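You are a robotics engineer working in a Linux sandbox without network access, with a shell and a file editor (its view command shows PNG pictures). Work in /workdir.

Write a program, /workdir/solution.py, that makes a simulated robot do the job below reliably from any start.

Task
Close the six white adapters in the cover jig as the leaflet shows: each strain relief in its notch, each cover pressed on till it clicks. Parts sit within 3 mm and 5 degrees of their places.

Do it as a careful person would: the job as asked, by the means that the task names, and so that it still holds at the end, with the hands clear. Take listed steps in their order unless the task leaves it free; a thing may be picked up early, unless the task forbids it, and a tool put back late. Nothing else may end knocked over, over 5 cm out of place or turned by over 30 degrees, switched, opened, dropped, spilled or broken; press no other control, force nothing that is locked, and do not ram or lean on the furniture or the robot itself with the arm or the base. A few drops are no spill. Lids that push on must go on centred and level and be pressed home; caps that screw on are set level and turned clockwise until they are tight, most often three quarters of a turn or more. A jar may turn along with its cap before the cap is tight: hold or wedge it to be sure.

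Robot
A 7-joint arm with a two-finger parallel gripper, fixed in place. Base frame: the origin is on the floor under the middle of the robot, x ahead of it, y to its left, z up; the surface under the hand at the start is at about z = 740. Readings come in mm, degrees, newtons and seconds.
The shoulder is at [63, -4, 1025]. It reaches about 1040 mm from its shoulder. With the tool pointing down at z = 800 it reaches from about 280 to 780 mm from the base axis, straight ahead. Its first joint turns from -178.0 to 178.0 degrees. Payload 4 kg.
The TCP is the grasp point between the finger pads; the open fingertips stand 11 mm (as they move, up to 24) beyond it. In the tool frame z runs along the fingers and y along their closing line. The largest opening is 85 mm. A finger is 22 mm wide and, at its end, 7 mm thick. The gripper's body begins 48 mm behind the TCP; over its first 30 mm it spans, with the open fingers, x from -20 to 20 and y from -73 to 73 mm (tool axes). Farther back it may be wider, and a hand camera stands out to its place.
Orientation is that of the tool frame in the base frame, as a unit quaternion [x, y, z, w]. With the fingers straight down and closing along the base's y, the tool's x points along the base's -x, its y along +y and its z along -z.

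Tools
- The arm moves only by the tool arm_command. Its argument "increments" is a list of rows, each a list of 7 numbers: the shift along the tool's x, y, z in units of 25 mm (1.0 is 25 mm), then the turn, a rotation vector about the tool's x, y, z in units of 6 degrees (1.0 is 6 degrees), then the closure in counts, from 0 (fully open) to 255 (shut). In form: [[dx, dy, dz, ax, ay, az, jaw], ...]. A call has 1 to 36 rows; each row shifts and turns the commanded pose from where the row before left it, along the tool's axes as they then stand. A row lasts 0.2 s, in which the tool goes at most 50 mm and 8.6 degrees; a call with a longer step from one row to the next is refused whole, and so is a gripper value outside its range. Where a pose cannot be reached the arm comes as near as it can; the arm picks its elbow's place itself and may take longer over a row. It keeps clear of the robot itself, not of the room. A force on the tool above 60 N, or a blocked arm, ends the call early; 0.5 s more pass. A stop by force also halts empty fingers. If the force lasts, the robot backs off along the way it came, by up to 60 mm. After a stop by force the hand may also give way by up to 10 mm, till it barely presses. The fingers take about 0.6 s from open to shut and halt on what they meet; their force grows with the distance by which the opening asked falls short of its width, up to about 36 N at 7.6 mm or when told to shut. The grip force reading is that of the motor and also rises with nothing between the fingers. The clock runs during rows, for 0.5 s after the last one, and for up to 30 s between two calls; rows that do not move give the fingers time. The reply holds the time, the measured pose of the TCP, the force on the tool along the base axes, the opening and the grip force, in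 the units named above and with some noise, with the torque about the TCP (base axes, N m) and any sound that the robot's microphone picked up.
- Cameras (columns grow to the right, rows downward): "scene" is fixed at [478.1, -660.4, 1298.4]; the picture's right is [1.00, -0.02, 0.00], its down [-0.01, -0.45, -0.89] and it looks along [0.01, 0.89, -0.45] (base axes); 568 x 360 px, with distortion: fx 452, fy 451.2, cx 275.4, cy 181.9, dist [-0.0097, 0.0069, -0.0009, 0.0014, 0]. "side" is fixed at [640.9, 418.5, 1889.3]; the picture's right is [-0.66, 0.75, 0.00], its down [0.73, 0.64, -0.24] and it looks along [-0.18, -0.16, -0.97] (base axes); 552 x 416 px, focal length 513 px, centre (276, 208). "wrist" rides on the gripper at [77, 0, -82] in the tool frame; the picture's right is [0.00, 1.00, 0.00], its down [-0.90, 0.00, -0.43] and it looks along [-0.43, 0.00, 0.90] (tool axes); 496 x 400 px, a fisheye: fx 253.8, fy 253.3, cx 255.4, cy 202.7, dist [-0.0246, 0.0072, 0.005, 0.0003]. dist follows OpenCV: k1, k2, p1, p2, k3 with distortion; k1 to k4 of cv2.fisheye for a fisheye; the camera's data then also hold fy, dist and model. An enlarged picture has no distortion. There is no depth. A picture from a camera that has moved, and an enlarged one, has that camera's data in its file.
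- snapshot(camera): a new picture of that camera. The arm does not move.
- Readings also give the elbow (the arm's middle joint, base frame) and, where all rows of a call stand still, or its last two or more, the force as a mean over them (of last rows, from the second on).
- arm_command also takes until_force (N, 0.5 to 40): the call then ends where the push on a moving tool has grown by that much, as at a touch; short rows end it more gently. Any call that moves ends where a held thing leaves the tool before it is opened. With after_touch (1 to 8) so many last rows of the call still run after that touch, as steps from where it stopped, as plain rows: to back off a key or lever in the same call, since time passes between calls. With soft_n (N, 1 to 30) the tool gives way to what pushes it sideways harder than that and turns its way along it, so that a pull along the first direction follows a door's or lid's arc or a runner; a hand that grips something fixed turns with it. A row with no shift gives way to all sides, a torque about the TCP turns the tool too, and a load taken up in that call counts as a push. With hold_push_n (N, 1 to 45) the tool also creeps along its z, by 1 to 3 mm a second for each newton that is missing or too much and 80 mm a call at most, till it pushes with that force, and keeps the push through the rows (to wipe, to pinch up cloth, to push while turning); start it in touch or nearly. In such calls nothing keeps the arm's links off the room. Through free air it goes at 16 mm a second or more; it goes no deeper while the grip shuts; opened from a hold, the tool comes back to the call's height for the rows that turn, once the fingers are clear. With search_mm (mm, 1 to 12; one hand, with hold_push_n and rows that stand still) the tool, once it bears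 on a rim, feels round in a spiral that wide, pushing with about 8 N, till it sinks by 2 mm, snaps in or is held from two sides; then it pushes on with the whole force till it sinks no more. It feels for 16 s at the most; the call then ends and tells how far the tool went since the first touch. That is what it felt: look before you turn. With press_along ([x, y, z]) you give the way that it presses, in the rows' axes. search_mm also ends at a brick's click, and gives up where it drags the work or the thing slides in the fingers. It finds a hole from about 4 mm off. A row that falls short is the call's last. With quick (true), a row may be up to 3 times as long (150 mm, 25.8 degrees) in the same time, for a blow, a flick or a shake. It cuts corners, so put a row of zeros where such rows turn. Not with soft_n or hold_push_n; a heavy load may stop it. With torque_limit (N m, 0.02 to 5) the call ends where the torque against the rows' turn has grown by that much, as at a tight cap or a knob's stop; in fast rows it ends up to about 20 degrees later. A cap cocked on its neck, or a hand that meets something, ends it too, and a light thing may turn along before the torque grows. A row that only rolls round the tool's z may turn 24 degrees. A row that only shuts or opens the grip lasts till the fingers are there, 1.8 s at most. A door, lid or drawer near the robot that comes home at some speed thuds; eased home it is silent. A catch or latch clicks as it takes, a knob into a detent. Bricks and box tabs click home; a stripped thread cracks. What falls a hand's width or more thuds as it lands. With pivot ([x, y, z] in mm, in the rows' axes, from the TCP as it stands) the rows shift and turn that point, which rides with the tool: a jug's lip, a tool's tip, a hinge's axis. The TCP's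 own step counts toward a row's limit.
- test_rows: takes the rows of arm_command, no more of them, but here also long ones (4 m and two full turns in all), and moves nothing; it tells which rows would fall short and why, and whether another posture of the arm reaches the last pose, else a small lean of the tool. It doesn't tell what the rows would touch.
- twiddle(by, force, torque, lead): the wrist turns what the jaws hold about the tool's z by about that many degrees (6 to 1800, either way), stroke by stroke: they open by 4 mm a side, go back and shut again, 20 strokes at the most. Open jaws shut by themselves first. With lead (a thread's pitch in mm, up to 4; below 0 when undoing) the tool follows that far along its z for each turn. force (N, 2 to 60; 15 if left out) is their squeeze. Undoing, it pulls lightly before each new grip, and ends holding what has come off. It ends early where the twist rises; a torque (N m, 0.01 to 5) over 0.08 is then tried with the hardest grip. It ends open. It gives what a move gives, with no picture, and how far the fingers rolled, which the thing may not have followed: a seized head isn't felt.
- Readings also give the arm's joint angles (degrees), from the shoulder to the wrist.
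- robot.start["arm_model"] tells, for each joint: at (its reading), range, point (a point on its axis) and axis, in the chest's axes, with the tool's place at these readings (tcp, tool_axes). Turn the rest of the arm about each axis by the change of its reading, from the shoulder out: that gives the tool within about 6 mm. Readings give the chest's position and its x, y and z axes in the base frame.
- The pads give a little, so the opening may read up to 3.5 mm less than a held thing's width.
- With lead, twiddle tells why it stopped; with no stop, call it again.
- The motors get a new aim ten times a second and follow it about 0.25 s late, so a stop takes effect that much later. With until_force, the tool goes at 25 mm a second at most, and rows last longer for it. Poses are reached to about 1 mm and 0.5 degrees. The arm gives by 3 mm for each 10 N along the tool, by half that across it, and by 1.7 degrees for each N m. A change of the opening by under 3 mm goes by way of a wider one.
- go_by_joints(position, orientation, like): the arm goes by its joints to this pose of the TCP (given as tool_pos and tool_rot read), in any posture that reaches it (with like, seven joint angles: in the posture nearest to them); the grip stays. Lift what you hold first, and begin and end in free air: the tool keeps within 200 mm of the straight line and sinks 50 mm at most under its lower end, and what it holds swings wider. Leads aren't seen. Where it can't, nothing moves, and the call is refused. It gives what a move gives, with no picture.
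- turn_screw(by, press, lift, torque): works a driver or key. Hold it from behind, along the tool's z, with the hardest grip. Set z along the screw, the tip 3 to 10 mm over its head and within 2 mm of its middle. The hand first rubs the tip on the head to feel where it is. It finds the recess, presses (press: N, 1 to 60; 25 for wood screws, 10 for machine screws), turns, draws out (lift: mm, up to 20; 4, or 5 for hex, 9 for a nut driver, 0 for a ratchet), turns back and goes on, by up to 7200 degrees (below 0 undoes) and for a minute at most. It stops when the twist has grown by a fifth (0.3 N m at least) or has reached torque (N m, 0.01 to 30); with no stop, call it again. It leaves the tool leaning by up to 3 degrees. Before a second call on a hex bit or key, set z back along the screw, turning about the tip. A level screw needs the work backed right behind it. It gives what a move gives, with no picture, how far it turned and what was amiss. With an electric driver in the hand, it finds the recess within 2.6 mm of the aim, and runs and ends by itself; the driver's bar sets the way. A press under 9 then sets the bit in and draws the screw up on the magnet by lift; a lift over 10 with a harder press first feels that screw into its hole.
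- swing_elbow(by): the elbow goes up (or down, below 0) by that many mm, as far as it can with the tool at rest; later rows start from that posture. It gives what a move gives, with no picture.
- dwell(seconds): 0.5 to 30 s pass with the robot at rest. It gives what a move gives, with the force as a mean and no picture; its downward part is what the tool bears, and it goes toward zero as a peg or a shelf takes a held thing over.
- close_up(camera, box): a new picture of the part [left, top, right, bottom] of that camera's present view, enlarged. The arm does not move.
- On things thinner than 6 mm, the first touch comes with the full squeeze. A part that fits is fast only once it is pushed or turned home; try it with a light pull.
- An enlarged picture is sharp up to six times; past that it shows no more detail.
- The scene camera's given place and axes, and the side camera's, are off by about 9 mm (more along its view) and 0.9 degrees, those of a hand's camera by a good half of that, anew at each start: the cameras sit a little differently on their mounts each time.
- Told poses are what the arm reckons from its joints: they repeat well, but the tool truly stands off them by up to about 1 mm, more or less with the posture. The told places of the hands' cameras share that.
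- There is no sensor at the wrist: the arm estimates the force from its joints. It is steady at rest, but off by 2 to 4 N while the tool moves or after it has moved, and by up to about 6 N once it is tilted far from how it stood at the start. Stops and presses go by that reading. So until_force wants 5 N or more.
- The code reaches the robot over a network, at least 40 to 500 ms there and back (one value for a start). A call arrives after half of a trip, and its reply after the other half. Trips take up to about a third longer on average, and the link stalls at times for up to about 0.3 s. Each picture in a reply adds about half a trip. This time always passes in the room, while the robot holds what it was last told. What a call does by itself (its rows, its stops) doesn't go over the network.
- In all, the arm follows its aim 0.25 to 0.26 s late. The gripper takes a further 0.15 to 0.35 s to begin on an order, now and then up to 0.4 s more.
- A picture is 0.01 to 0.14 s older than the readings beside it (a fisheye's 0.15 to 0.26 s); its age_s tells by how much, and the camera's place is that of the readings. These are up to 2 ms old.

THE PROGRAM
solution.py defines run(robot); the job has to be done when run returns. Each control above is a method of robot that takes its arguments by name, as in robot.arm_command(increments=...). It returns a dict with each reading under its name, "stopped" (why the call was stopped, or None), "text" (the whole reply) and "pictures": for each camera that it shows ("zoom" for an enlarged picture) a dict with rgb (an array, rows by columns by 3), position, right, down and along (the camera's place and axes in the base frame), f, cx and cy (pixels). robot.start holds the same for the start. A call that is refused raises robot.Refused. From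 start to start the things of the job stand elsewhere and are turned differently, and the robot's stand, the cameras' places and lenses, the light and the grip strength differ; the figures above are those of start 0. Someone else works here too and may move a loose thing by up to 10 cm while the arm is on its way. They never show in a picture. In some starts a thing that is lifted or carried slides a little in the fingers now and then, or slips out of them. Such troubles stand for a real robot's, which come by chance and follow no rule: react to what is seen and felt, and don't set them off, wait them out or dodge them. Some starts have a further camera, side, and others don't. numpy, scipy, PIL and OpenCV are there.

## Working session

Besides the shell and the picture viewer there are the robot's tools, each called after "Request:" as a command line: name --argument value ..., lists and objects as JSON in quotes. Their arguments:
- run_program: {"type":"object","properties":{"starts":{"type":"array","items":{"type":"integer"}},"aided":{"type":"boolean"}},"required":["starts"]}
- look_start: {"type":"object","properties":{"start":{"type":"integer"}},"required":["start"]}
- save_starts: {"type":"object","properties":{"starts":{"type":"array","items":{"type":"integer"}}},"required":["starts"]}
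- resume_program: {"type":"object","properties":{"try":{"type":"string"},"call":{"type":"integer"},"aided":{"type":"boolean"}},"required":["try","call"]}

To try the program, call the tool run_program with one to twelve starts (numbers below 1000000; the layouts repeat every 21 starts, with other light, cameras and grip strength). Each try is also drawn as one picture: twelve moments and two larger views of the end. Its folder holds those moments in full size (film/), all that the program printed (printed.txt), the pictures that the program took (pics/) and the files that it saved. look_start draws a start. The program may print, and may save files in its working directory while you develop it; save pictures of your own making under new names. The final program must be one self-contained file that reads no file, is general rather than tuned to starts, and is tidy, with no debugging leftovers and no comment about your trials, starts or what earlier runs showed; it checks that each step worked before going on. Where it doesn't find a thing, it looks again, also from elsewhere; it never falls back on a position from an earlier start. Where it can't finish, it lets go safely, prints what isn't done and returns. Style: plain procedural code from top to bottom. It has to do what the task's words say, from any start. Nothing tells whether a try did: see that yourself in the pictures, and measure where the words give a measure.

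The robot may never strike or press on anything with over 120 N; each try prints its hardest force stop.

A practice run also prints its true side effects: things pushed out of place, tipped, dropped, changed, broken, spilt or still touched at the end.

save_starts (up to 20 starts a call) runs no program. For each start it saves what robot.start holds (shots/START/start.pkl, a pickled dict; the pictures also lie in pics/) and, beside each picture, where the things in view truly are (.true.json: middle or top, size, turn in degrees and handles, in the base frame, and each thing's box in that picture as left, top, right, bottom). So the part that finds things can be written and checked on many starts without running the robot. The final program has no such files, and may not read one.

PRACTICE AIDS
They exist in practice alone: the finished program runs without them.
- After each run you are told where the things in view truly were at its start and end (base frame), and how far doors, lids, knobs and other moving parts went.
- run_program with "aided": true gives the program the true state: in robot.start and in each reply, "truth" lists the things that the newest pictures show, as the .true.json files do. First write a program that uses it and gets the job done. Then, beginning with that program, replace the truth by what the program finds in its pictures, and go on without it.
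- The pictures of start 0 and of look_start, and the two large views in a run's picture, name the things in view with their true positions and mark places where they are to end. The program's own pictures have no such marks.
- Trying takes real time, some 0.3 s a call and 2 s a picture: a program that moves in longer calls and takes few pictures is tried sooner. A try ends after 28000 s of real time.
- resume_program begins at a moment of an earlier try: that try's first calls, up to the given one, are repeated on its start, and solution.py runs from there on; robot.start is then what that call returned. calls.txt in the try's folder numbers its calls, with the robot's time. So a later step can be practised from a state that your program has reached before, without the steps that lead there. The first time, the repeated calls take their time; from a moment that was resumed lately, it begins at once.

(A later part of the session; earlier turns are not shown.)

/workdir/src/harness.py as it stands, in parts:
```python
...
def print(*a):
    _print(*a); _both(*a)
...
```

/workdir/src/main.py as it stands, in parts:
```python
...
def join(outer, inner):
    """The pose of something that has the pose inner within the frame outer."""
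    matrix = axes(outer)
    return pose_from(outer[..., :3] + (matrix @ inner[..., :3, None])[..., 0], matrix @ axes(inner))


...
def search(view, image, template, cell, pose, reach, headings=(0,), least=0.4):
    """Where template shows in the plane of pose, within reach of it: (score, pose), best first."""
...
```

```bash
cd /workdir; grep -n "no cover can be taken" -B 9 runs/028_start19/printed.txt | head -24 | cut -c1-200; grep -n "no cover can be taken" -B 12 runs/028_start14/printed.txt | sed -n 28,42p | cut -c1-200; grep -n "survey (.*->" runs/028_start19/printed.txt | cut -c1-200 | uniq -f1 | head -12
```

```text
259-   !! 489 ['heard: snap']
260-press ([-4.81 41.75 47.01 0.34 0.62 -0.18], 8) -> -0.268
261-== confirm_cover (2) t=809.4 call 491
262-measure_cover ([-4.7 41.27 37.85 -0.01 -0 0]) -> [-4.31 40.85 37.25 0.09 -0.44 0.35]
263-== survey (1) t=810.8 call 493
264-measure_cover ([141.38 175.25 39 -54 -0 0]) -> None
265-measure_cover ([167.66 294.73 11 -90 -0 0]) -> [170.12 293.08 10.25 -92.26 0 -0]
266-survey (1) -> ([170.12 293.08 10.25 -92.26 0 -0])
267-plan_swing  -> None
268:Setback: no cover can be taken as it lies
--
397-match_relief (view188, [-55.03 -146.46 17.3 -0.57 -0 0], 3.5, 16, -10, 15) -> (0.919, [-58.82 -147.2 17.3 -2.57 -0 0])
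398-match_relief (view188, [-73.03 -146.29 4.75 -0.57 0 0], 28, 180, -6, 24) -> (0.715, [-59.7 -147.22 4.75 -2.57 -0 0])
399-@ 4 gauge None view 189 [-61.9 -15.4  24.1] yaw -3 tilt 38
400-Setback: the strain relief of adapter 5 does not sit rightly
401-== survey (1) t=1032.0 call 670
402-measure_cover ([140.17 174 39 -54 -0 0]) -> None
403-measure_cover ([167.54 294.97 11 -90 -0 0]) -> [169.94 293.4 10.27 -92.32 -0 -0]
404-survey (1) -> ([169.94 293.4 10.27 -92.32 -0 -0])
405-plan_swing  -> None
406:Setback: no cover can be taken as it lies
--
537-match_relief (view266, [-55.01 -146.52 17.36 -0.56 -0 0], 3.5, 16, -10, 15) -> (0.918, [-58.59 -147.26 17.36 -3.56 -0 0])
538-match_relief (view266, [-73.01 -146.34 4.81 -0.56 0 0], 28, 180, -6, 24) -> (0.714, [-59.6 -147.01 4.81 -2.56 -0 0])
--
321-measure_cover ([-21.45 -273.08 51 -6 -0 0]) -> None
322-survey (0) -> ([104.46 -298.62 8.04 -109.86 -0 -0])
323-plan_swing  -> [137.47 -352.12 19.6 -29.86 28 0 124.3 -347.36 19.6 -29.86 28 0 118.5 -347.21]
324-== swing_cover ([104.46 -298.62 8.04 -109.86 -0 -0], [137.47 -352.12 19.6 -29.86 28 0 124.3 -347.36 19.6 -29.86 28 0 118.5 -347.21]) t=919.6 call 597
325-measure_cover ([104.46 -298.62 8.04 -109.86 -0 -0]) -> [101.69 -294.92 10.8 -109.97 -0 0]
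326-== survey (0) t=942.9 call 605
327-measure_cover ([76.31 -260.59 39 -126 -0 0]) -> None
328-measure_cover ([-26 -272.32 51 0 -0 0]) -> None
329-measure_cover ([82.74 -260.67 39 -120 -0 0]) -> [93.17 -293.1 8.25 -127.27 0 -0]
330-measure_cover ([-21.91 -273.08 51 -6 -0 0]) -> None
331-survey (0) -> ([93.17 -293.1 8.25 -127.27 0 -0])
332-plan_swing  -> None
333:Setback: no cover can be taken as it lies
--
219:survey (1) -> ([-18.64 352.15 10.29 72.35 0 0], [-152.76 399.16 10.82 -123.1 0 0], [169.89 293.29 10.14 -92.26 -0 -0])
231:survey (1) -> ([-18.44 352.28 10.71 72.4 0 0], [-159.61 400.49 11.18 -99.76 -0 0], [170.37 293.34 9.85 -92.3 -0 -0])
249:survey (1) -> ([-18.6 352.24 10.48 72.42 0 0], [170.2 293.21 9.97 -92.28 -0 -0])
266:survey (1) -> ([170.12 293.08 10.25 -92.26 0 -0])
270:survey (0) -> ()
404:survey (1) -> ([169.94 293.4 10.27 -92.32 -0 -0])
408:survey (0) -> ()
544:survey (1) -> ([169.98 292.93 10.18 -92.28 -0 -0])
548:survey (0) -> ()
686:survey (-1) -> ([-29.68 -374.7 10.08 -98.28 -0 -0], [-143.9 -390.97 10.56 138.92 0 0], [79.59 -410.69 10.12 117.85 0 0])
698:survey (-1) -> ([-140.87 -400.13 10.63 99.96 0 -0], [-29.84 -374.8 9.9 -98.22 0 -0], [79.74 -410.58 9.73 117.84 -0 0])
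716:survey (-1) -> ([-29.61 -374.78 9.81 -98.21 0 -0], [79.78 -410.86 9.29 117.86 0 0])
```

Request:
run_program --starts '[1,3,7,8,9,11,12,13,15,16,17,18]' --aided true

```text
start 1: the program ran to its end; ended at 943 s after 537 calls; force stops 0; side effects: none; picture: runs/029_start1/film.png
truly, at the start (base frame, mm): open white adapter middle [260.0, 535.0, 764.0], turned -45.0 degrees; open white adapter middle [320.0, 474.0, 764.0], turned -45.0 degrees; open white adapter middle [381.0, 414.0, 764.0], turned -45.0 degrees; open white adapter middle [442.0, 353.0, 764.0], turned -45.0 degrees; open white adapter middle [503.0, 292.0, 764.0], turned -45.0 degrees; open white adapter middle [564.0, 231.0, 764.0], turned -45.0 degrees; white strain relief middle [212.0, 472.0, 753.0], turned -57.0 degrees; white strain relief middle [276.0, 407.0, 753.0], turned -35.0 degrees; white strain relief middle [334.0, 350.0, 753.0], turned -53.0 degrees; white strain relief middle [399.0, 285.0, 753.0], turned -31.0 degrees; white strain relief middle [455.0, 228.0, 753.0], turned -55.0 degrees; white strain relief middle [520.0, 164.0, 753.0], turned -36.0 degrees; white adapter cover middle [52.0, 554.0, 749.0], turned 23.0 degrees; white adapter cover middle [151.0, 629.0, 749.0], turned 41.0 degrees; white adapter cover middle [266.0, 717.0, 749.0], turned -177.0 degrees; white adapter cover middle [608.0, 117.0, 749.0], turned -55.0 degrees
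truly, at the end (base frame, mm): open white adapter middle [260.0, 536.0, 764.0], turned -44.0 degrees; open white adapter middle [320.0, 475.0, 764.0], turned -45.0 degrees; open white adapter middle [381.0, 413.0, 764.0], turned -45.0 degrees; open white adapter middle [442.0, 353.0, 764.0], turned -45.0 degrees; open white adapter middle [503.0, 292.0, 764.0], turned -44.0 degrees; open white adapter middle [564.0, 231.0, 764.0], turned -45.0 degrees; white strain relief middle [231.0, 484.0, 766.0], turned -50.0 degrees; white strain relief middle [291.0, 422.0, 765.0], turned -45.0 degrees; white strain relief middle [352.0, 361.0, 765.0], turned -44.0 degrees; white strain relief middle [412.0, 300.0, 765.0], turned -44.0 degrees; white strain relief middle [474.0, 239.0, 766.0], turned -46.0 degrees; white strain relief middle [534.0, 178.0, 765.0], turned -46.0 degrees; white adapter cover middle [260.0, 536.0, 776.0], turned -44.0 degrees; white adapter cover middle [320.0, 475.0, 776.0], turned -45.0 degrees; white adapter cover middle [381.0, 413.0, 776.0], turned -45.0 degrees; white adapter cover middle [503.0, 292.0, 776.0], turned -44.0 degrees

start 3: the program ran to its end; ended at 729 s after 480 calls; force stops 0; side effects: none; picture: runs/029_start3/film.png
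truly, at the start (base frame, mm): open white adapter middle [295.0, 500.0, 764.0], turned -45.0 degrees; open white adapter middle [356.0, 439.0, 764.0], turned -45.0 degrees; open white adapter middle [416.0, 378.0, 764.0], turned -45.0 degrees; open white adapter middle [477.0, 317.0, 764.0], turned -45.0 degrees; open white adapter middle [538.0, 257.0, 764.0], turned -45.0 degrees; open white adapter middle [599.0, 196.0, 764.0], turned -45.0 degrees; white strain relief middle [247.0, 437.0, 753.0], turned -57.0 degrees; white strain relief middle [312.0, 372.0, 753.0], turned -35.0 degrees; white strain relief middle [369.0, 314.0, 753.0], turned -53.0 degrees; white strain relief middle [434.0, 249.0, 753.0], turned -31.0 degrees; white strain relief middle [491.0, 193.0, 753.0], turned -55.0 degrees; white strain relief middle [555.0, 129.0, 753.0], turned -36.0 degrees; white adapter cover middle [60.0, 494.0, 749.0], turned 22.0 degrees; white adapter cover middle [167.0, 572.0, 749.0], turned 77.0 degrees; white adapter cover middle [273.0, 704.0, 749.0], turned 104.0 degrees; white adapter cover middle [894.0, 197.0, 749.0], turned -87.0 degrees
truly, at the end (base frame, mm): open white adapter middle [295.0, 499.0, 764.0], turned -44.0 degrees; open white adapter middle [356.0, 439.0, 764.0], turned -45.0 degrees; open white adapter middle [417.0, 378.0, 764.0], turned -45.0 degrees; open white adapter middle [477.0, 317.0, 764.0], turned -45.0 degrees; open white adapter middle [539.0, 257.0, 764.0], turned -44.0 degrees; open white adapter middle [599.0, 196.0, 764.0], turned -45.0 degrees; white strain relief middle [266.0, 446.0, 765.0], turned -40.0 degrees; white strain relief middle [326.0, 387.0, 765.0], turned -46.0 degrees; white strain relief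 middle [387.0, 326.0, 765.0], turned -45.0 degrees; white strain relief middle [448.0, 265.0, 765.0], turned -44.0 degrees; white strain relief middle [509.0, 205.0, 765.0], turned -51.0 degrees; white strain relief middle [570.0, 143.0, 765.0], turned -46.0 degrees; white adapter cover middle [295.0, 499.0, 776.0], turned -44.0 degrees; white adapter cover middle [356.0, 439.0, 776.0], turned -45.0 degrees; white adapter cover middle [417.0, 378.0, 776.0], turned -45.0 degrees; white adapter cover middle [477.0, 317.0, 776.0], turned -45.0 degrees

start 7: the program ran to its end; ended at 812 s after 540 calls; force stops 0; side effects: none; picture: runs/029_start7/film.png
truly, at the start (base frame, mm): open white adapter middle [330.0, 465.0, 764.0], turned -45.0 degrees; open white adapter middle [391.0, 404.0, 764.0], turned -45.0 degrees; open white adapter middle [452.0, 343.0, 764.0], turned -45.0 degrees; open white adapter middle [513.0, 282.0, 764.0], turned -45.0 degrees; open white adapter middle [573.0, 221.0, 764.0], turned -45.0 degrees; open white adapter middle [634.0, 161.0, 764.0], turned -45.0 degrees; white strain relief middle [282.0, 401.0, 753.0], turned -57.0 degrees; white strain relief middle [347.0, 336.0, 753.0], turned -35.0 degrees; white strain relief middle [405.0, 279.0, 753.0], turned -53.0 degrees; white strain relief middle [470.0, 214.0, 753.0], turned -31.0 degrees; white strain relief middle [526.0, 158.0, 753.0], turned -55.0 degrees; white strain relief middle [590.0, 93.0, 753.0], turned -36.0 degrees; white adapter cover middle [113.0, 500.0, 749.0], turned -84.0 degrees; white adapter cover middle [215.0, 569.0, 749.0], turned 37.0 degrees; white adapter cover middle [310.0, 647.0, 749.0], turned -40.0 degrees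; white adapter cover middle [822.0, 224.0, 749.0], turned -172.0 degrees
truly, at the end (base frame, mm): open white adapter middle [331.0, 465.0, 764.0], turned -45.0 degrees; open white adapter middle [391.0, 405.0, 764.0], turned -45.0 degrees; open white adapter middle [451.0, 344.0, 764.0], turned -45.0 degrees; open white adapter middle [512.0, 283.0, 764.0], turned -46.0 degrees; open white adapter middle [574.0, 222.0, 764.0], turned -45.0 degrees; open white adapter middle [635.0, 161.0, 764.0], turned -45.0 degrees; white strain relief middle [301.0, 414.0, 766.0], turned -48.0 degrees; white strain relief middle [361.0, 353.0, 765.0], turned -46.0 degrees; white strain relief middle [422.0, 291.0, 765.0], turned -42.0 degrees; white strain relief middle [482.0, 231.0, 765.0], turned -47.0 degrees; white strain relief middle [544.0, 170.0, 766.0], turned -46.0 degrees; white strain relief middle [605.0, 108.0, 765.0], turned -45.0 degrees; white adapter cover middle [331.0, 465.0, 776.0], turned -45.0 degrees; white adapter cover middle [391.0, 405.0, 776.0], turned -46.0 degrees; white adapter cover middle [451.0, 344.0, 776.0], turned -45.0 degrees; white adapter cover middle [512.0, 283.0, 776.0], turned -45.0 degrees

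start 8: the program ran to its end; ended at 733 s after 493 calls; force stops 0; side effects: none; picture: runs/029_start8/film.png
truly, at the start (base frame, mm): open white adapter middle [330.0, 465.0, 764.0], turned -45.0 degrees; open white adapter middle [391.0, 404.0, 764.0], turned -45.0 degrees; open white adapter middle [452.0, 343.0, 764.0], turned -45.0 degrees; open white adapter middle [513.0, 282.0, 764.0], turned -45.0 degrees; open white adapter middle [573.0, 221.0, 764.0], turned -45.0 degrees; open white adapter middle [634.0, 161.0, 764.0], turned -45.0 degrees; white strain relief middle [282.0, 401.0, 753.0], turned -57.0 degrees; white strain relief middle [347.0, 336.0, 753.0], turned -35.0 degrees; white strain relief middle [405.0, 279.0, 753.0], turned -53.0 degrees; white strain relief middle [470.0, 214.0, 753.0], turned -31.0 degrees; white strain relief middle [526.0, 158.0, 753.0], turned -55.0 degrees; white strain relief middle [590.0, 93.0, 753.0], turned -36.0 degrees; white adapter cover middle [95.0, 444.0, 749.0], turned -107.0 degrees; white adapter cover middle [189.0, 536.0, 749.0], turned 80.0 degrees; white adapter cover middle [280.0, 634.0, 749.0], turned -107.0 degrees; white adapter cover middle [867.0, 202.0, 749.0], turned -41.0 degrees
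truly, at the end (base frame, mm): open white adapter middle [330.0, 465.0, 764.0], turned -45.0 degrees; open white adapter middle [390.0, 404.0, 764.0], turned -46.0 degrees; open white adapter middle [452.0, 343.0, 764.0], turned -45.0 degrees; open white adapter middle [512.0, 282.0, 764.0], turned -46.0 degrees; open white adapter middle [574.0, 222.0, 764.0], turned -45.0 degrees; open white adapter middle [634.0, 161.0, 764.0], turned -45.0 degrees; white strain relief middle [301.0, 413.0, 765.0], turned -44.0 degrees; white strain relief middle [360.0, 352.0, 765.0], turned -45.0 degrees; white strain relief middle [422.0, 291.0, 766.0], turned -47.0 degrees; white strain relief middle [481.0, 230.0, 765.0], turned -46.0 degrees; white strain relief middle [543.0, 171.0, 765.0], turned -51.0 degrees; white strain relief middle [604.0, 109.0, 765.0], turned -46.0 degrees; white adapter cover middle [330.0, 465.0, 776.0], turned -45.0 degrees; white adapter cover middle [390.0, 404.0, 776.0], turned -46.0 degrees; white adapter cover middle [452.0, 343.0, 776.0], turned -45.0 degrees; white adapter cover middle [512.0, 282.0, 776.0], turned -46.0 degrees

start 9: the program ran to its end; ended at 766 s after 478 calls; force stops 0; side effects: none; picture: runs/029_start9/film.png
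truly, at the start (base frame, mm): open white adapter middle [295.0, 500.0, 764.0], turned -45.0 degrees; open white adapter middle [356.0, 439.0, 764.0], turned -45.0 degrees; open white adapter middle [416.0, 378.0, 764.0], turned -45.0 degrees; open white adapter middle [477.0, 317.0, 764.0], turned -45.0 degrees; open white adapter middle [538.0, 257.0, 764.0], turned -45.0 degrees; open white adapter middle [599.0, 196.0, 764.0], turned -45.0 degrees; white strain relief middle [247.0, 437.0, 753.0], turned -57.0 degrees; white strain relief middle [312.0, 372.0, 753.0], turned -35.0 degrees; white strain relief middle [369.0, 314.0, 753.0], turned -53.0 degrees; white strain relief middle [434.0, 249.0, 753.0], turned -31.0 degrees; white strain relief middle [491.0, 193.0, 753.0], turned -55.0 degrees; white strain relief middle [555.0, 129.0, 753.0], turned -36.0 degrees; white adapter cover middle [66.0, 493.0, 749.0], turned -81.0 degrees; white adapter cover middle [169.0, 620.0, 749.0], turned 58.0 degrees; white adapter cover middle [278.0, 676.0, 749.0], turned -37.0 degrees; white adapter cover middle [873.0, 212.0, 749.0], turned 11.0 degrees
truly, at the end (base frame, mm): open white adapter middle [295.0, 500.0, 764.0], turned -45.0 degrees; open white adapter middle [355.0, 439.0, 764.0], turned -46.0 degrees; open white adapter middle [417.0, 379.0, 764.0], turned -46.0 degrees; open white adapter middle [478.0, 319.0, 764.0], turned -45.0 degrees; open white adapter middle [539.0, 257.0, 764.0], turned -45.0 degrees; open white adapter middle [599.0, 196.0, 764.0], turned -45.0 degrees; white strain relief middle [265.0, 448.0, 766.0], turned -46.0 degrees; white strain relief middle [325.0, 387.0, 765.0], turned -45.0 degrees; white strain relief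 middle [386.0, 327.0, 765.0], turned -52.0 degrees; white strain relief middle [448.0, 266.0, 765.0], turned -45.0 degrees; white strain relief middle [509.0, 205.0, 765.0], turned -44.0 degrees; white strain relief middle [569.0, 144.0, 765.0], turned -47.0 degrees; white adapter cover middle [295.0, 500.0, 776.0], turned -45.0 degrees; white adapter cover middle [355.0, 439.0, 776.0], turned -46.0 degrees; white adapter cover middle [417.0, 379.0, 776.0], turned -46.0 degrees; white adapter cover middle [478.0, 319.0, 776.0], turned -45.0 degrees

start 11: the program ran to its end; ended at 824 s after 531 calls; force stops 0; side effects: none; picture: runs/029_start11/film.png
truly, at the start (base frame, mm): open white adapter middle [512.0, 295.0, 764.0], turned -90.0 degrees; open white adapter middle [512.0, 209.0, 764.0], turned -90.0 degrees; open white adapter middle [512.0, 123.0, 764.0], turned -90.0 degrees; open white adapter middle [512.0, 37.0, 764.0], turned -90.0 degrees; open white adapter middle [512.0, -49.0, 764.0], turned -90.0 degrees; open white adapter middle [512.0, -135.0, 764.0], turned -90.0 degrees; white strain relief middle [433.0, 284.0, 753.0], turned -102.0 degrees; white strain relief middle [433.0, 193.0, 753.0], turned -80.0 degrees; white strain relief middle [433.0, 111.0, 753.0], turned -98.0 degrees; white strain relief middle [433.0, 19.0, 753.0], turned -76.0 degrees; white strain relief middle [433.0, -60.0, 753.0], turned -100.0 degrees; white strain relief middle [433.0, -151.0, 753.0], turned -81.0 degrees; white adapter cover middle [338.0, 433.0, 749.0], turned -141.0 degrees; white adapter cover middle [713.0, 362.0, 749.0], turned -82.0 degrees; white adapter cover middle [695.0, 480.0, 749.0], turned -99.0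 degrees; white adapter cover middle [689.0, -286.0, 749.0], turned 100.0 degrees
truly, at the end (base frame, mm): open white adapter middle [512.0, 296.0, 764.0], turned -90.0 degrees; open white adapter middle [512.0, 210.0, 764.0], turned -90.0 degrees; open white adapter middle [512.0, 123.0, 764.0], turned -90.0 degrees; open white adapter middle [512.0, 38.0, 764.0], turned -91.0 degrees; open white adapter middle [513.0, -48.0, 764.0], turned -90.0 degrees; open white adapter middle [513.0, -134.0, 764.0], turned -91.0 degrees; white strain relief middle [454.0, 280.0, 765.0], turned -92.0 degrees; white strain relief middle [453.0, 194.0, 765.0], turned -90.0 degrees; white strain relief middle [455.0, 108.0, 765.0], turned -91.0 degrees; white strain relief middle [453.0, 22.0, 765.0], turned -90.0 degrees; white strain relief middle [455.0, -64.0, 765.0], turned -87.0 degrees; white strain relief middle [454.0, -150.0, 765.0], turned -91.0 degrees; white adapter cover middle [512.0, 296.0, 776.0], turned -90.0 degrees; white adapter cover middle [713.0, 362.0, 749.0], turned -82.0 degrees; white adapter cover middle [512.0, 210.0, 776.0], turned -91.0 degrees; white adapter cover middle [512.0, 38.0, 776.0], turned -91.0 degrees

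start 12: the program ran to its end; ended at 888 s after 515 calls; force stops 0; side effects: none; picture: runs/029_start12/film.png
truly, at the start (base frame, mm): open white adapter middle [366.0, 571.0, 764.0], turned -45.0 degrees; open white adapter middle [426.0, 510.0, 764.0], turned -45.0 degrees; open white adapter middle [487.0, 449.0, 764.0], turned -45.0 degrees; open white adapter middle [548.0, 388.0, 764.0], turned -45.0 degrees; open white adapter middle [609.0, 327.0, 764.0], turned -45.0 degrees; open white adapter middle [670.0, 267.0, 764.0], turned -45.0 degrees; white strain relief middle [318.0, 507.0, 753.0], turned -57.0 degrees; white strain relief middle [383.0, 442.0, 753.0], turned -35.0 degrees; white strain relief middle [440.0, 385.0, 753.0], turned -53.0 degrees; white strain relief middle [505.0, 320.0, 753.0], turned -31.0 degrees; white strain relief middle [561.0, 264.0, 753.0], turned -55.0 degrees; white strain relief middle [626.0, 199.0, 753.0], turned -36.0 degrees; white adapter cover middle [125.0, 545.0, 749.0], turned -171.0 degrees; white adapter cover middle [264.0, 672.0, 749.0], turned -176.0 degrees; white adapter cover middle [450.0, 752.0, 749.0], turned 85.0 degrees; white adapter cover middle [862.0, 333.0, 749.0], turned 129.0 degrees
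truly, at the end (base frame, mm): open white adapter middle [366.0, 571.0, 764.0], turned -44.0 degrees; open white adapter middle [426.0, 509.0, 764.0], turned -44.0 degrees; open white adapter middle [488.0, 449.0, 764.0], turned -44.0 degrees; open white adapter middle [548.0, 388.0, 764.0], turned -45.0 degrees; open white adapter middle [609.0, 327.0, 764.0], turned -45.0 degrees; open white adapter middle [670.0, 266.0, 764.0], turned -45.0 degrees; white strain relief middle [337.0, 518.0, 765.0], turned -43.0 degrees; white strain relief middle [397.0, 456.0, 765.0], turned -42.0 degrees; white strain relief middle [459.0, 396.0, 765.0], turned -40.0 degrees; white strain relief middle [519.0, 336.0, 765.0], turned -45.0 degrees; white strain relief middle [580.0, 275.0, 766.0], turned -46.0 degrees; white strain relief middle [641.0, 214.0, 765.0], turned -46.0 degrees; white adapter cover middle [366.0, 571.0, 776.0], turned -44.0 degrees; white adapter cover middle [426.0, 509.0, 776.0], turned -45.0 degrees; white adapter cover middle [488.0, 449.0, 776.0], turned -44.0 degrees; white adapter cover middle [548.0, 388.0, 776.0], turned -45.0 degrees

start 13: the program ran to its end; ended at 945 s after 597 calls; force stops 0; side effects: none; picture: runs/029_start13/film.png
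truly, at the start (base frame, mm): open white adapter middle [295.0, 500.0, 764.0], turned -45.0 degrees; open white adapter middle [356.0, 439.0, 764.0], turned -45.0 degrees; open white adapter middle [416.0, 378.0, 764.0], turned -45.0 degrees; open white adapter middle [477.0, 317.0, 764.0], turned -45.0 degrees; open white adapter middle [538.0, 257.0, 764.0], turned -45.0 degrees; open white adapter middle [599.0, 196.0, 764.0], turned -45.0 degrees; white strain relief middle [247.0, 437.0, 753.0], turned -57.0 degrees; white strain relief middle [312.0, 372.0, 753.0], turned -35.0 degrees; white strain relief middle [369.0, 314.0, 753.0], turned -53.0 degrees; white strain relief middle [434.0, 249.0, 753.0], turned -31.0 degrees; white strain relief middle [491.0, 193.0, 753.0], turned -55.0 degrees; white strain relief middle [555.0, 129.0, 753.0], turned -36.0 degrees; white adapter cover middle [194.0, 574.0, 749.0], turned 125.0 degrees; white adapter cover middle [89.0, 443.0, 749.0], turned 71.0 degrees; white adapter cover middle [359.0, 701.0, 749.0], turned 47.0 degrees; white adapter cover middle [777.0, 133.0, 749.0], turned 111.0 degrees
truly, at the end (base frame, mm): open white adapter middle [295.0, 500.0, 764.0], turned -45.0 degrees; open white adapter middle [355.0, 440.0, 764.0], turned -45.0 degrees; open white adapter middle [416.0, 378.0, 764.0], turned -46.0 degrees; open white adapter middle [477.0, 318.0, 764.0], turned -46.0 degrees; open white adapter middle [538.0, 257.0, 764.0], turned -45.0 degrees; open white adapter middle [600.0, 196.0, 764.0], turned -45.0 degrees; white strain relief middle [265.0, 448.0, 766.0], turned -45.0 degrees; white strain relief middle [325.0, 388.0, 765.0], turned -45.0 degrees; white strain relief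 middle [386.0, 327.0, 765.0], turned -52.0 degrees; white strain relief middle [447.0, 266.0, 765.0], turned -46.0 degrees; white strain relief middle [509.0, 204.0, 765.0], turned -43.0 degrees; white strain relief middle [570.0, 144.0, 765.0], turned -45.0 degrees; white adapter cover middle [355.0, 440.0, 776.0], turned -46.0 degrees; white adapter cover middle [295.0, 500.0, 776.0], turned -45.0 degrees; white adapter cover middle [477.0, 318.0, 776.0], turned -45.0 degrees; white adapter cover middle [777.0, 133.0, 749.0], turned 111.0 degrees

start 15: the program ran to its end; ended at 623 s after 422 calls; force stops 0; side effects: none; picture: runs/029_start15/film.png
truly, at the start (base frame, mm): open white adapter middle [512.0, 145.0, 764.0], turned -90.0 degrees; open white adapter middle [512.0, 59.0, 764.0], turned -90.0 degrees; open white adapter middle [512.0, -27.0, 764.0], turned -90.0 degrees; open white adapter middle [512.0, -113.0, 764.0], turned -90.0 degrees; open white adapter middle [512.0, -199.0, 764.0], turned -90.0 degrees; open white adapter middle [512.0, -285.0, 764.0], turned -90.0 degrees; white strain relief middle [433.0, 134.0, 753.0], turned -102.0 degrees; white strain relief middle [433.0, 43.0, 753.0], turned -80.0 degrees; white strain relief middle [433.0, -39.0, 753.0], turned -98.0 degrees; white strain relief middle [434.0, -131.0, 753.0], turned -76.0 degrees; white strain relief middle [433.0, -210.0, 753.0], turned -100.0 degrees; white strain relief middle [433.0, -301.0, 753.0], turned -81.0 degrees; white adapter cover middle [338.0, 280.0, 749.0], turned -81.0 degrees; white adapter cover middle [467.0, 312.0, 749.0], turned -29.0 degrees; white adapter cover middle [619.0, 267.0, 749.0], turned -20.0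 degrees; white adapter cover middle [658.0, -429.0, 749.0], turned 22.0 degrees
truly, at the end (base frame, mm): open white adapter middle [512.0, 145.0, 764.0], turned -90.0 degrees; open white adapter middle [512.0, 60.0, 764.0], turned -90.0 degrees; open white adapter middle [513.0, -27.0, 764.0], turned -90.0 degrees; open white adapter middle [512.0, -113.0, 764.0], turned -90.0 degrees; open white adapter middle [513.0, -199.0, 764.0], turned -90.0 degrees; open white adapter middle [512.0, -285.0, 764.0], turned -89.0 degrees; white strain relief middle [454.0, 128.0, 766.0], turned -88.0 degrees; white strain relief middle [454.0, 43.0, 765.0], turned -90.0 degrees; white strain relief middle [455.0, -43.0, 766.0], turned -90.0 degrees; white strain relief middle [454.0, -129.0, 765.0], turned -90.0 degrees; white strain relief middle [455.0, -214.0, 766.0], turned -95.0 degrees; white strain relief middle [454.0, -302.0, 765.0], turned -90.0 degrees; white adapter cover middle [512.0, 145.0, 776.0], turned -90.0 degrees; white adapter cover middle [512.0, 60.0, 776.0], turned -90.0 degrees; white adapter cover middle [513.0, -27.0, 776.0], turned -90.0 degrees; white adapter cover middle [512.0, -113.0, 776.0], turned -90.0 degrees

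start 16: the program ran to its end; ended at 983 s after 660 calls; force stops 0; side effects: none; picture: runs/029_start16/film.png
truly, at the start (base frame, mm): open white adapter middle [366.0, 500.0, 764.0], turned -45.0 degrees; open white adapter middle [426.0, 439.0, 764.0], turned -45.0 degrees; open white adapter middle [487.0, 378.0, 764.0], turned -45.0 degrees; open white adapter middle [548.0, 317.0, 764.0], turned -45.0 degrees; open white adapter middle [609.0, 257.0, 764.0], turned -45.0 degrees; open white adapter middle [670.0, 196.0, 764.0], turned -45.0 degrees; white strain relief middle [318.0, 437.0, 753.0], turned -57.0 degrees; white strain relief middle [383.0, 372.0, 753.0], turned -35.0 degrees; white strain relief middle [440.0, 314.0, 753.0], turned -53.0 degrees; white strain relief middle [505.0, 249.0, 753.0], turned -31.0 degrees; white strain relief middle [561.0, 193.0, 753.0], turned -55.0 degrees; white strain relief middle [626.0, 129.0, 753.0], turned -36.0 degrees; white adapter cover middle [155.0, 468.0, 749.0], turned 116.0 degrees; white adapter cover middle [225.0, 605.0, 749.0], turned 16.0 degrees; white adapter cover middle [292.0, 744.0, 749.0], turned -106.0 degrees; white adapter cover middle [800.0, 123.0, 749.0], turned -51.0 degrees
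truly, at the end (base frame, mm): open white adapter middle [365.0, 500.0, 764.0], turned -45.0 degrees; open white adapter middle [427.0, 440.0, 764.0], turned -45.0 degrees; open white adapter middle [487.0, 379.0, 764.0], turned -45.0 degrees; open white adapter middle [548.0, 318.0, 764.0], turned -45.0 degrees; open white adapter middle [609.0, 258.0, 764.0], turned -45.0 degrees; open white adapter middle [670.0, 197.0, 764.0], turned -46.0 degrees; white strain relief middle [336.0, 447.0, 765.0], turned -42.0 degrees; white strain relief middle [397.0, 388.0, 765.0], turned -45.0 degrees; white strain relief middle [458.0, 327.0, 765.0], turned -46.0 degrees; white strain relief middle [518.0, 266.0, 765.0], turned -45.0 degrees; white strain relief middle [579.0, 206.0, 766.0], turned -51.0 degrees; white strain relief middle [639.0, 145.0, 765.0], turned -45.0 degrees; white adapter cover middle [365.0, 500.0, 776.0], turned -45.0 degrees; white adapter cover middle [427.0, 440.0, 776.0], turned -45.0 degrees; white adapter cover middle [296.0, 695.0, 749.0], turned -75.0 degrees; white adapter cover middle [609.0, 258.0, 776.0], turned -45.0 degrees

start 17: the program ran to its end; ended at 959 s after 578 calls; force stops 0; side effects: none; picture: runs/029_start17/film.png
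truly, at the start (base frame, mm): open white adapter middle [512.0, 95.0, 764.0], turned -90.0 degrees; open white adapter middle [512.0, 9.0, 764.0], turned -90.0 degrees; open white adapter middle [512.0, -77.0, 764.0], turned -90.0 degrees; open white adapter middle [512.0, -163.0, 764.0], turned -90.0 degrees; open white adapter middle [512.0, -249.0, 764.0], turned -90.0 degrees; open white adapter middle [512.0, -335.0, 764.0], turned -90.0 degrees; white strain relief middle [433.0, 84.0, 753.0], turned -102.0 degrees; white strain relief middle [433.0, -7.0, 753.0], turned -80.0 degrees; white strain relief middle [433.0, -89.0, 753.0], turned -98.0 degrees; white strain relief middle [434.0, -181.0, 753.0], turned -76.0 degrees; white strain relief middle [433.0, -260.0, 753.0], turned -100.0 degrees; white strain relief middle [433.0, -351.0, 753.0], turned -81.0 degrees; white adapter cover middle [332.0, 183.0, 749.0], turned -159.0 degrees; white adapter cover middle [448.0, 234.0, 749.0], turned 156.0 degrees; white adapter cover middle [688.0, 182.0, 749.0], turned -136.0 degrees; white adapter cover middle [700.0, -495.0, 749.0], turned 66.0 degrees
truly, at the end (base frame, mm): open white adapter middle [511.0, 95.0, 764.0], turned -89.0 degrees; open white adapter middle [513.0, 9.0, 764.0], turned -90.0 degrees; open white adapter middle [513.0, -77.0, 764.0], turned -90.0 degrees; open white adapter middle [513.0, -163.0, 764.0], turned -90.0 degrees; open white adapter middle [513.0, -249.0, 764.0], turned -90.0 degrees; open white adapter middle [512.0, -335.0, 764.0], turned -90.0 degrees; white strain relief middle [454.0, 78.0, 766.0], turned -91.0 degrees; white strain relief middle [455.0, -7.0, 765.0], turned -90.0 degrees; white strain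 relief middle [455.0, -93.0, 765.0], turned -97.0 degrees; white strain relief middle [455.0, -179.0, 765.0], turned -90.0 degrees; white strain relief middle [455.0, -265.0, 765.0], turned -86.0 degrees; white strain relief middle [454.0, -351.0, 765.0], turned -91.0 degrees; white adapter cover middle [511.0, 95.0, 776.0], turned -90.0 degrees; white adapter cover middle [513.0, 9.0, 776.0], turned -89.0 degrees; white adapter cover middle [513.0, -163.0, 776.0], turned -90.0 degrees; white adapter cover middle [700.0, -495.0, 749.0], turned 66.0 degrees

start 18: the program ran to its end; ended at 677 s after 460 calls; force stops 0; side effects: none; picture: runs/029_start18/film.png
truly, at the start (base frame, mm): open white adapter middle [512.0, 245.0, 764.0], turned -90.0 degrees; open white adapter middle [512.0, 159.0, 764.0], turned -90.0 degrees; open white adapter middle [512.0, 73.0, 764.0], turned -90.0 degrees; open white adapter middle [512.0, -13.0, 764.0], turned -90.0 degrees; open white adapter middle [512.0, -99.0, 764.0], turned -90.0 degrees; open white adapter middle [512.0, -185.0, 764.0], turned -90.0 degrees; white strain relief middle [433.0, 234.0, 753.0], turned -102.0 degrees; white strain relief middle [433.0, 143.0, 753.0], turned -80.0 degrees; white strain relief middle [433.0, 61.0, 753.0], turned -98.0 degrees; white strain relief middle [433.0, -31.0, 753.0], turned -76.0 degrees; white strain relief middle [433.0, -110.0, 753.0], turned -100.0 degrees; white strain relief middle [433.0, -201.0, 753.0], turned -81.0 degrees; white adapter cover middle [346.0, 334.0, 749.0], turned -148.0 degrees; white adapter cover middle [512.0, 445.0, 749.0], turned -138.0 degrees; white adapter cover middle [662.0, 303.0, 749.0], turned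 66.0 degrees; white adapter cover middle [692.0, -300.0, 749.0], turned 135.0 degrees
truly, at the end (base frame, mm): open white adapter middle [512.0, 245.0, 764.0], turned -90.0 degrees; open white adapter middle [511.0, 160.0, 764.0], turned -90.0 degrees; open white adapter middle [512.0, 74.0, 764.0], turned -90.0 degrees; open white adapter middle [513.0, -12.0, 764.0], turned -90.0 degrees; open white adapter middle [512.0, -99.0, 764.0], turned -90.0 degrees; open white adapter middle [512.0, -185.0, 764.0], turned -90.0 degrees; white strain relief middle [455.0, 230.0, 766.0], turned -96.0 degrees; white strain relief middle [453.0, 145.0, 765.0], turned -92.0 degrees; white strain relief middle [454.0, 58.0, 765.0], turned -88.0 degrees; white strain relief middle [455.0, -28.0, 765.0], turned -90.0 degrees; white strain relief middle [455.0, -115.0, 766.0], turned -91.0 degrees; white strain relief middle [454.0, -201.0, 765.0], turned -92.0 degrees; white adapter cover middle [512.0, 245.0, 777.0], turned -89.0 degrees; white adapter cover middle [511.0, 160.0, 776.0], turned -90.0 degrees; white adapter cover middle [512.0, 74.0, 776.0], turned -90.0 degrees; white adapter cover middle [513.0, -12.0, 776.0], turned -90.0 degrees
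```

```bash
cd /workdir; cat > my/tab.py <<'E'
# one line an adapter: what happened to it.  g = open gauge, c = gauge under the cover: (yaw pitch roll / true yaw, true tilt)
import sys,re
for d in sys.argv[1:]:
    rows={i:[] for i in range(6)}; cur=0; other=[]
    for l in open(d+'/printed.txt'):
        m=re.match(r'== fit_relief \((\d)',l) or re.match(r'== put_cover_on \(\[.*\], (\d)',l)
        if m: cur=int(m.group(1))
        if l.startswith('== put_c'): rows[cur].append('PUT')
        m=re.match(r'@ (\d) feed (.*)',l)
        if m: rows[cur].append(re.sub('[a-z]+ ','',m.group(2)).replace(' ','/'))
        m=re.match(r'press \(\[.*\], (7, 0.7|8|22, 1|30)\) -> (.*)',l)
        if m and (m.group(1)!='7, 0.7' and m.group(1)!='8' or float(m.group(2))>1.25): rows[cur].append(f'p{m.group(1).split(",")[0]}:{float(m.group(2)):.1f}')
        m=re.match(r'@ (\d) (gauge|cover) (\[.*?\]|None) view (\d+)(?: .* yaw (\S+) tilt (\S+))?',l)
        if m:
            cur=int(m.group(1)); g=m.group(3)
            g='None' if g=='None' else ' '.join(f'{float(v):.0f}'.replace('-0','0') for v in g.strip('[]').split()[3:])
            rows[cur].append(f'{m.group(2)[0]}({g}/{(m.group(5) or "?").replace("-0","0")} {m.group(6)})')
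        if re.match(r'@ \d wire',l): rows[cur].append('WIRE')
        if 'heard' in l and ('pop' in l or 'snap' not in l): rows[cur].append(re.search("heard: ([a-z ,]*)",l).group(1).upper())
        if l.startswith('Setback') or 'Error' in l or 'clicked' in l: other.append(l.strip().replace('Setback: ','')[:44])
        if 'adapters are closed' in l: other.append(l[:6])
    print('#',d[5:],'; '.join(f'{other.count(o)}x {o}' if other.count(o)>1 else o for o in dict.fromkeys(other)))
    for i in range(6): print(' ',i,' '.join(rows[i])[:170])
E
python3 my/tab.py runs/029_start{1,3,7,8,9,11,12,13,15,16,17,18}
```

```text
# 029_start1 the fingers did not close squarely on a cove; no cover can be taken as it lies; 3x a strain relief stays askew in its notch; 6 of 6
  0 7/16 g(-4 -1 1/-4 1) PUT c(-5 -1 -8/-5 1) c(-6 0 -1/-6 1) c(-5 0 -4/-5 1) c(-6 0 0/-5 0)
  1 0/0 WIRE g(0 0 1/0 0) PUT c(0 1 6/0 5) c(0 1 6/0 5) c(0 1 6/0 5) c(0 1 6/0 5)
  2 3.5/0 g(-1 0 0/-1 0) PUT c(1 0 -6/1 6) c(1 0 -5/1 5) c(1 0 -5/1 5) c(2 0 -5/1 5)
  3 7/0 g(1 1 0/1 1) PUT c(1 2 4/1 4) c(1 2 4/1 4) c(1 1 4/1 4) c(1 1 3/1 3)
  4 10/8 g(0 0 1/0 0) PUT c(-3 0 1/-2 1) c(-1 0 1/-1 1)
  5 13/0 g(0 0 0/0 0) PUT c(0 1 2/-1 1)
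# 029_start3 a strain relief stays askew in its notch; 6 of 6
  0 7/0 g(2 0 -1/2 1) PUT c(2 0 -2/2 2) c(3 0 -2/3 2) c(4 0 -2/4 2) c(5 0 -2/5 1)
  1 10/0 g(0 1 -2/0 1) PUT c(-1 1 1/-1 2)
  2 13/8 g(0 0 0/0 0) PUT c(0 0 -2/0 1)
  3 7/0 p7:3.1 g(0 1 0/0 1) PUT c(0 1 -1/1 1)
  4 0/16 WIRE g(0 0 0/0 1) PUT c(-7 -1 0/-7 1) c(-7 0 0/-7 1) c(-6 0 0/-5 1) c(-6 0 1/-6 1)
  5 3.5/0 g(-1 0 0/-1 1) PUT c(-1 0 4/-1 6) c(-1 1 5/0 6) c(0 0 5/0 6) c(-1 0 4/-1 6)
# 029_start7 2x a strain relief stays askew in its notch; 6 of 6
  0 3.5/16 g(-1 0 1/-1 0) PUT c(-5 1 2/-6 1) c(-4 0 -6/-4 1) c(-4 0 0/-4 1) c(-3 0 0/-3 0)
  1 7/0 g(-4 0 -2/-4 2) PUT c(-3 2 1/-3 2) c(-4 2 0/-4 1) c(-4 2 -2/-4 2) c(-1 2 2/-1 3)
  2 10/0 g(-1 1 0/-1 0) PUT c(2 1 -3/2 3) c(2 1 -3/2 3) c(2 1 -3/2 3) c(2 1 -3/3 3)
  3 13/0 g(0 2 1/-1 2) PUT c(0 1 8/1 8) c(-1 2 8/0 9) c(-1 2 4/-1 5) c(-2 2 4/-2 4)
  4 7/8 g(0 -1 2/-1 2) PUT c(-2 -1 1/-1 2)
  5 0/0 g(0 1 1/0 1) PUT c(0 0 7/0 7) c(0 1 6/0 7) c(1 0 11/1 11) c(0 1 10/0 11)
# 029_start8 a strain relief stays askew in its notch; 6 of 6
  0 3.5/0 g(0 0 1/0 1) PUT c(1 0 -1/1 3)
  1 7/0 g(0 1 3/0 2) PUT c(0 1 4/0 3) c(0 1 4/0 3) c(0 1 3/-1 3) c(0 1 3/0 2)
  2 10/8 g(-1 0 1/-1 0) PUT c(-2 0 2/-2 1)
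  3 13/0 g(0 0 1/0 0) PUT c(0 1 4/1 3) c(1 2 3/1 2) c(0 1 2/0 2)
  4 7/16 g(-3 -1 1/-3 1) PUT c(-7 0 1/-7 1) c(-6 0 1/-6 1) c(-6 0 1/-6 0) c(-6 0 -2/-6 0)
  5 0/0 g(0 0 1/0 0) PUT c(0 1 6/-1 4) c(0 1 5/-1 4) c(-1 0 4/-1 4) c(-1 1 4/-1 3)
# 029_start9 2x a strain relief stays askew in its notch; the fingers missed a strain relief; 6 of 6
  0 13/8 g(0 0 1/0 0) PUT c(-1 0 2/-1 1)
  1 7/0 g(0 1 1/-1 1) PUT c(0 1 5/0 4) c(0 1 4/-1 4) c(0 1 3/0 3)
  2 0/16 p7:5.2 g(-5 0 1/-5 1) PUT c(-6 0 2/-6 2) c(-6 0 0/-7 1) c(-6 0 0/-6 1) c(-6 1 0/-7 1)
  3 3.5/0 g(-1 1 3/-1 3) PUT c(0 1 6/0 6) c(0 1 7/0 7) c(-1 1 6/-1 6) c(0 1 8/0 8)
  4 7/0 g(0 1 0/0 1) PUT c(2 0 -4/2 4)
  5 10/0 g(0 0 0/0 1) PUT c(-1 0 2/-2 2)
# 029_start11 9x no cover can be taken as it lies; a strain relief stays askew in its notch; 5 of 6
  0 0/8 g(-2 0 1/-2 0) PUT c(-2 0 1/-2 0)
  1 3.5/0 g(0 0 1/0 0) PUT c(0 1 2/0 2)
  2 7/16 g(-1 1 1/-1 1)
  3 10/0 g(0 0 1/0 0) PUT c(0 1 4/0 3) c(0 1 3/0 2)
  4 13/0 g(2 1 -1/2 2) PUT c(3 1 1/3 2) c(3 1 -1/3 2) c(4 2 10/4 1) c(4 2 8/3 2)
  5 7/0 g(0 1 3/-1 2) PUT c(0 1 4/-1 3) c(0 1 3/-1 3) c(-1 1 3/-1 3) c(-1 1 2/-1 2)
# 029_start12 6 of 6
  0 3.5/16 p7:5.8 p7:5.9 p7:3.1 p7:5.9 p7:3.2 g(-3 0 0/-3 1) PUT c(-2 0 5/-1 5) c(0 1 4/0 4) c(0 0 5/1 4) c(2 1 4/2 3)
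  1 7/0 g(0 0 1/0 0) PUT c(0 1 5/0 5) c(0 1 4/0 4) c(1 2 4/2 4) c(2 2 4/3 4)
  2 10/0 g(1 1 0/1 1) PUT c(2 1 -2/3 2) c(3 2 -2/4 2) c(4 2 -2/4 3) c(4 2 0/5 2)
  3 13/0 g(0 1 0/0 0) PUT c(0 1 -1/0 1)
  4 7/8 g(0 -1 0/0 1) PUT c(-1 0 2/-1 2)
  5 0/0 g(0 1 0/0 1) PUT c(-1 0 0/-1 1)
# 029_start13 2x a strain relief stays askew in its notch; 5x the wire of adapter 3 stays on the wall; the hand did not get where it should (None); 3x adapter 6 was not found in its place; 4 of 6
  0 13/8 g(-1 0 0/-1 1) PUT c(0 0 0/0 1)
  1 7/0 WIRE g(0 1 2/-1 1) PUT c(0 1 8/0 7) c(0 1 7/0 6) c(0 1 6/0 6) c(0 1 5/0 5)
  2 0/16 WIRE g(-6 0 1/-7 1) g(-6 0 1/-7 1) g(-7 0 1/-7 1) g(-6 0 1/-7 1) WIRE WIRE WIRE WIRE WIRE WIRE WIRE WIRE WIRE WIRE WIRE WIRE WIRE WIRE WIRE
  3 3.5/0 g(-1 2 4/-1 3) PUT c(0 1 5/-1 4) c(-1 1 4/-1 4) c(-1 1 2/-1 3)
  4 7/0 g(1 1 -1/1 2) PUT c(2 1 -1/2 2)
  5 10/0 g(0 1 1/-1 1) PUT p8:1.8 p22:0.1
# 029_start15 6 of 6
  0 7/0 g(0 1 0/0 0) PUT c(2 0 -2/2 1)
  1 10/0 WIRE g(0 1 1/0 1) PUT c(0 1 2/0 3)
  2 13/8 g(0 -1 1/0 1) PUT c(-1 -1 2/-1 2)
  3 7/0 g(0 1 2/0 2) PUT c(0 1 2/0 2)
  4 0/16 WIRE g(-6 -1 0/-6 3) PUT c(-5 0 3/-6 4) c(-5 -1 1/-5 2) c(-5 0 1/-5 1) c(-5 0 0/-5 1)
  5 3.5/0 g(0 0 0/0 0) PUT c(0 1 4/0 4) c(0 1 4/0 4) c(0 1 2/0 2)
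# 029_start16 3x a strain relief stays askew in its notch; 9x no cover can be taken as it lies; 5 of 6
  0 7/0 g(2 0 0/3 2) PUT c(3 0 0/3 2)
  1 0/0 WIRE g(0 1 2/0 2) PUT c(-1 2 9/-1 7) c(0 1 10/0 8) c(0 1 9/0 8) c(0 1 10/0 9)
  2 3.5/8 g(-1 0 1/-1 0) PUT c(-1 1 1/-1 1)
  3 7/0 g(0 1 3/0 3)
  4 10/16 g(-6 -1 0/-6 2) g(-6 0 1/-6 1) g(-6 -2 0/-6 1) g(-6 -1 -2/-6 1) WIRE g(-5 0 0/-6 1) PUT c(-6 -1 3/-6 3) c(-5 -1 2/-6 2) c(-5 -1 1/-6 2) c(-6 -1 2/-6 2)
  5 13/0 g(0 0 1/0 0) PUT c(0 1 5/0 5) c(0 1 4/0 4) c(1 1 5/1 4) c(0 1 3/0 4)
# 029_start17 3x a strain relief stays askew in its notch; 4x the wire of adapter 3 stays on the wall; the fingers did not close squarely on a cove; the fingers missed a strain relief; 5 of 6
  0 7/8 g(0 0 2/0 1) PUT c(-1 0 1/-1 1)
  1 0/0 g(0 1 0/0 0) PUT c(0 0 9/0 9) c(0 0 10/0 9) c(0 0 9/0 9) c(0 0 8/0 8)
  2 3.5/16 g(-6 0 -1/-6 1) g(-7 0 2/-7 1) g(-6 0 -9/-6 1) g(-6 0 -2/-6 2) WIRE g(-7 0 1/-8 1) g(-7 1 0/-7 1) g(-7 1 -1/-8 1) g(-7 1 -3/-8 1) WIRE WIRE WIRE WIRE WIRE WIRE WIR
  3 7/0 g(0 0 0/0 0) PUT c(0 1 2/0 2)
  4 10/0 g(0 0 0/0 0) PUT c(1 0 -3/1 2) c(1 0 -3/1 2) c(2 0 -4/2 3)
  5 13/0 g(0 0 0/0 1) PUT c(-1 2 2/-1 2)
# 029_start18 2x a strain relief stays askew in its notch; 6 of 6
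  0 7/16 g(-6 -1 2/-5 2) g(-5 -1 2/-5 1) PUT c(-5 -1 2/-5 1) c(-6 0 2/-5 1) c(-6 -1 0/-6 0) POP c(-6 -1 1/-6 1)
  1 0/0 WIRE g(0 0 1/0 1) PUT c(0 1 9/0 6) c(-1 1 6/-1 5) c(-1 2 4/-1 3) c(-2 1 3/-2 3)
  2 3.5/0 g(0 0 0/0 0) PUT c(2 1 -1/2 2)
  3 7/0 g(0 0 2/0 0) PUT c(1 1 4/1 4) c(0 2 3/0 3) c(1 1 5/1 5) c(0 1 5/0 5)
  4 10/8 g(0 1 0/0 1) PUT c(-1 -1 1/-1 1)
  5 13/0 p7:5.1 g(-2 0 0/-2 0) PUT c(-2 0 1/-2 1)
```

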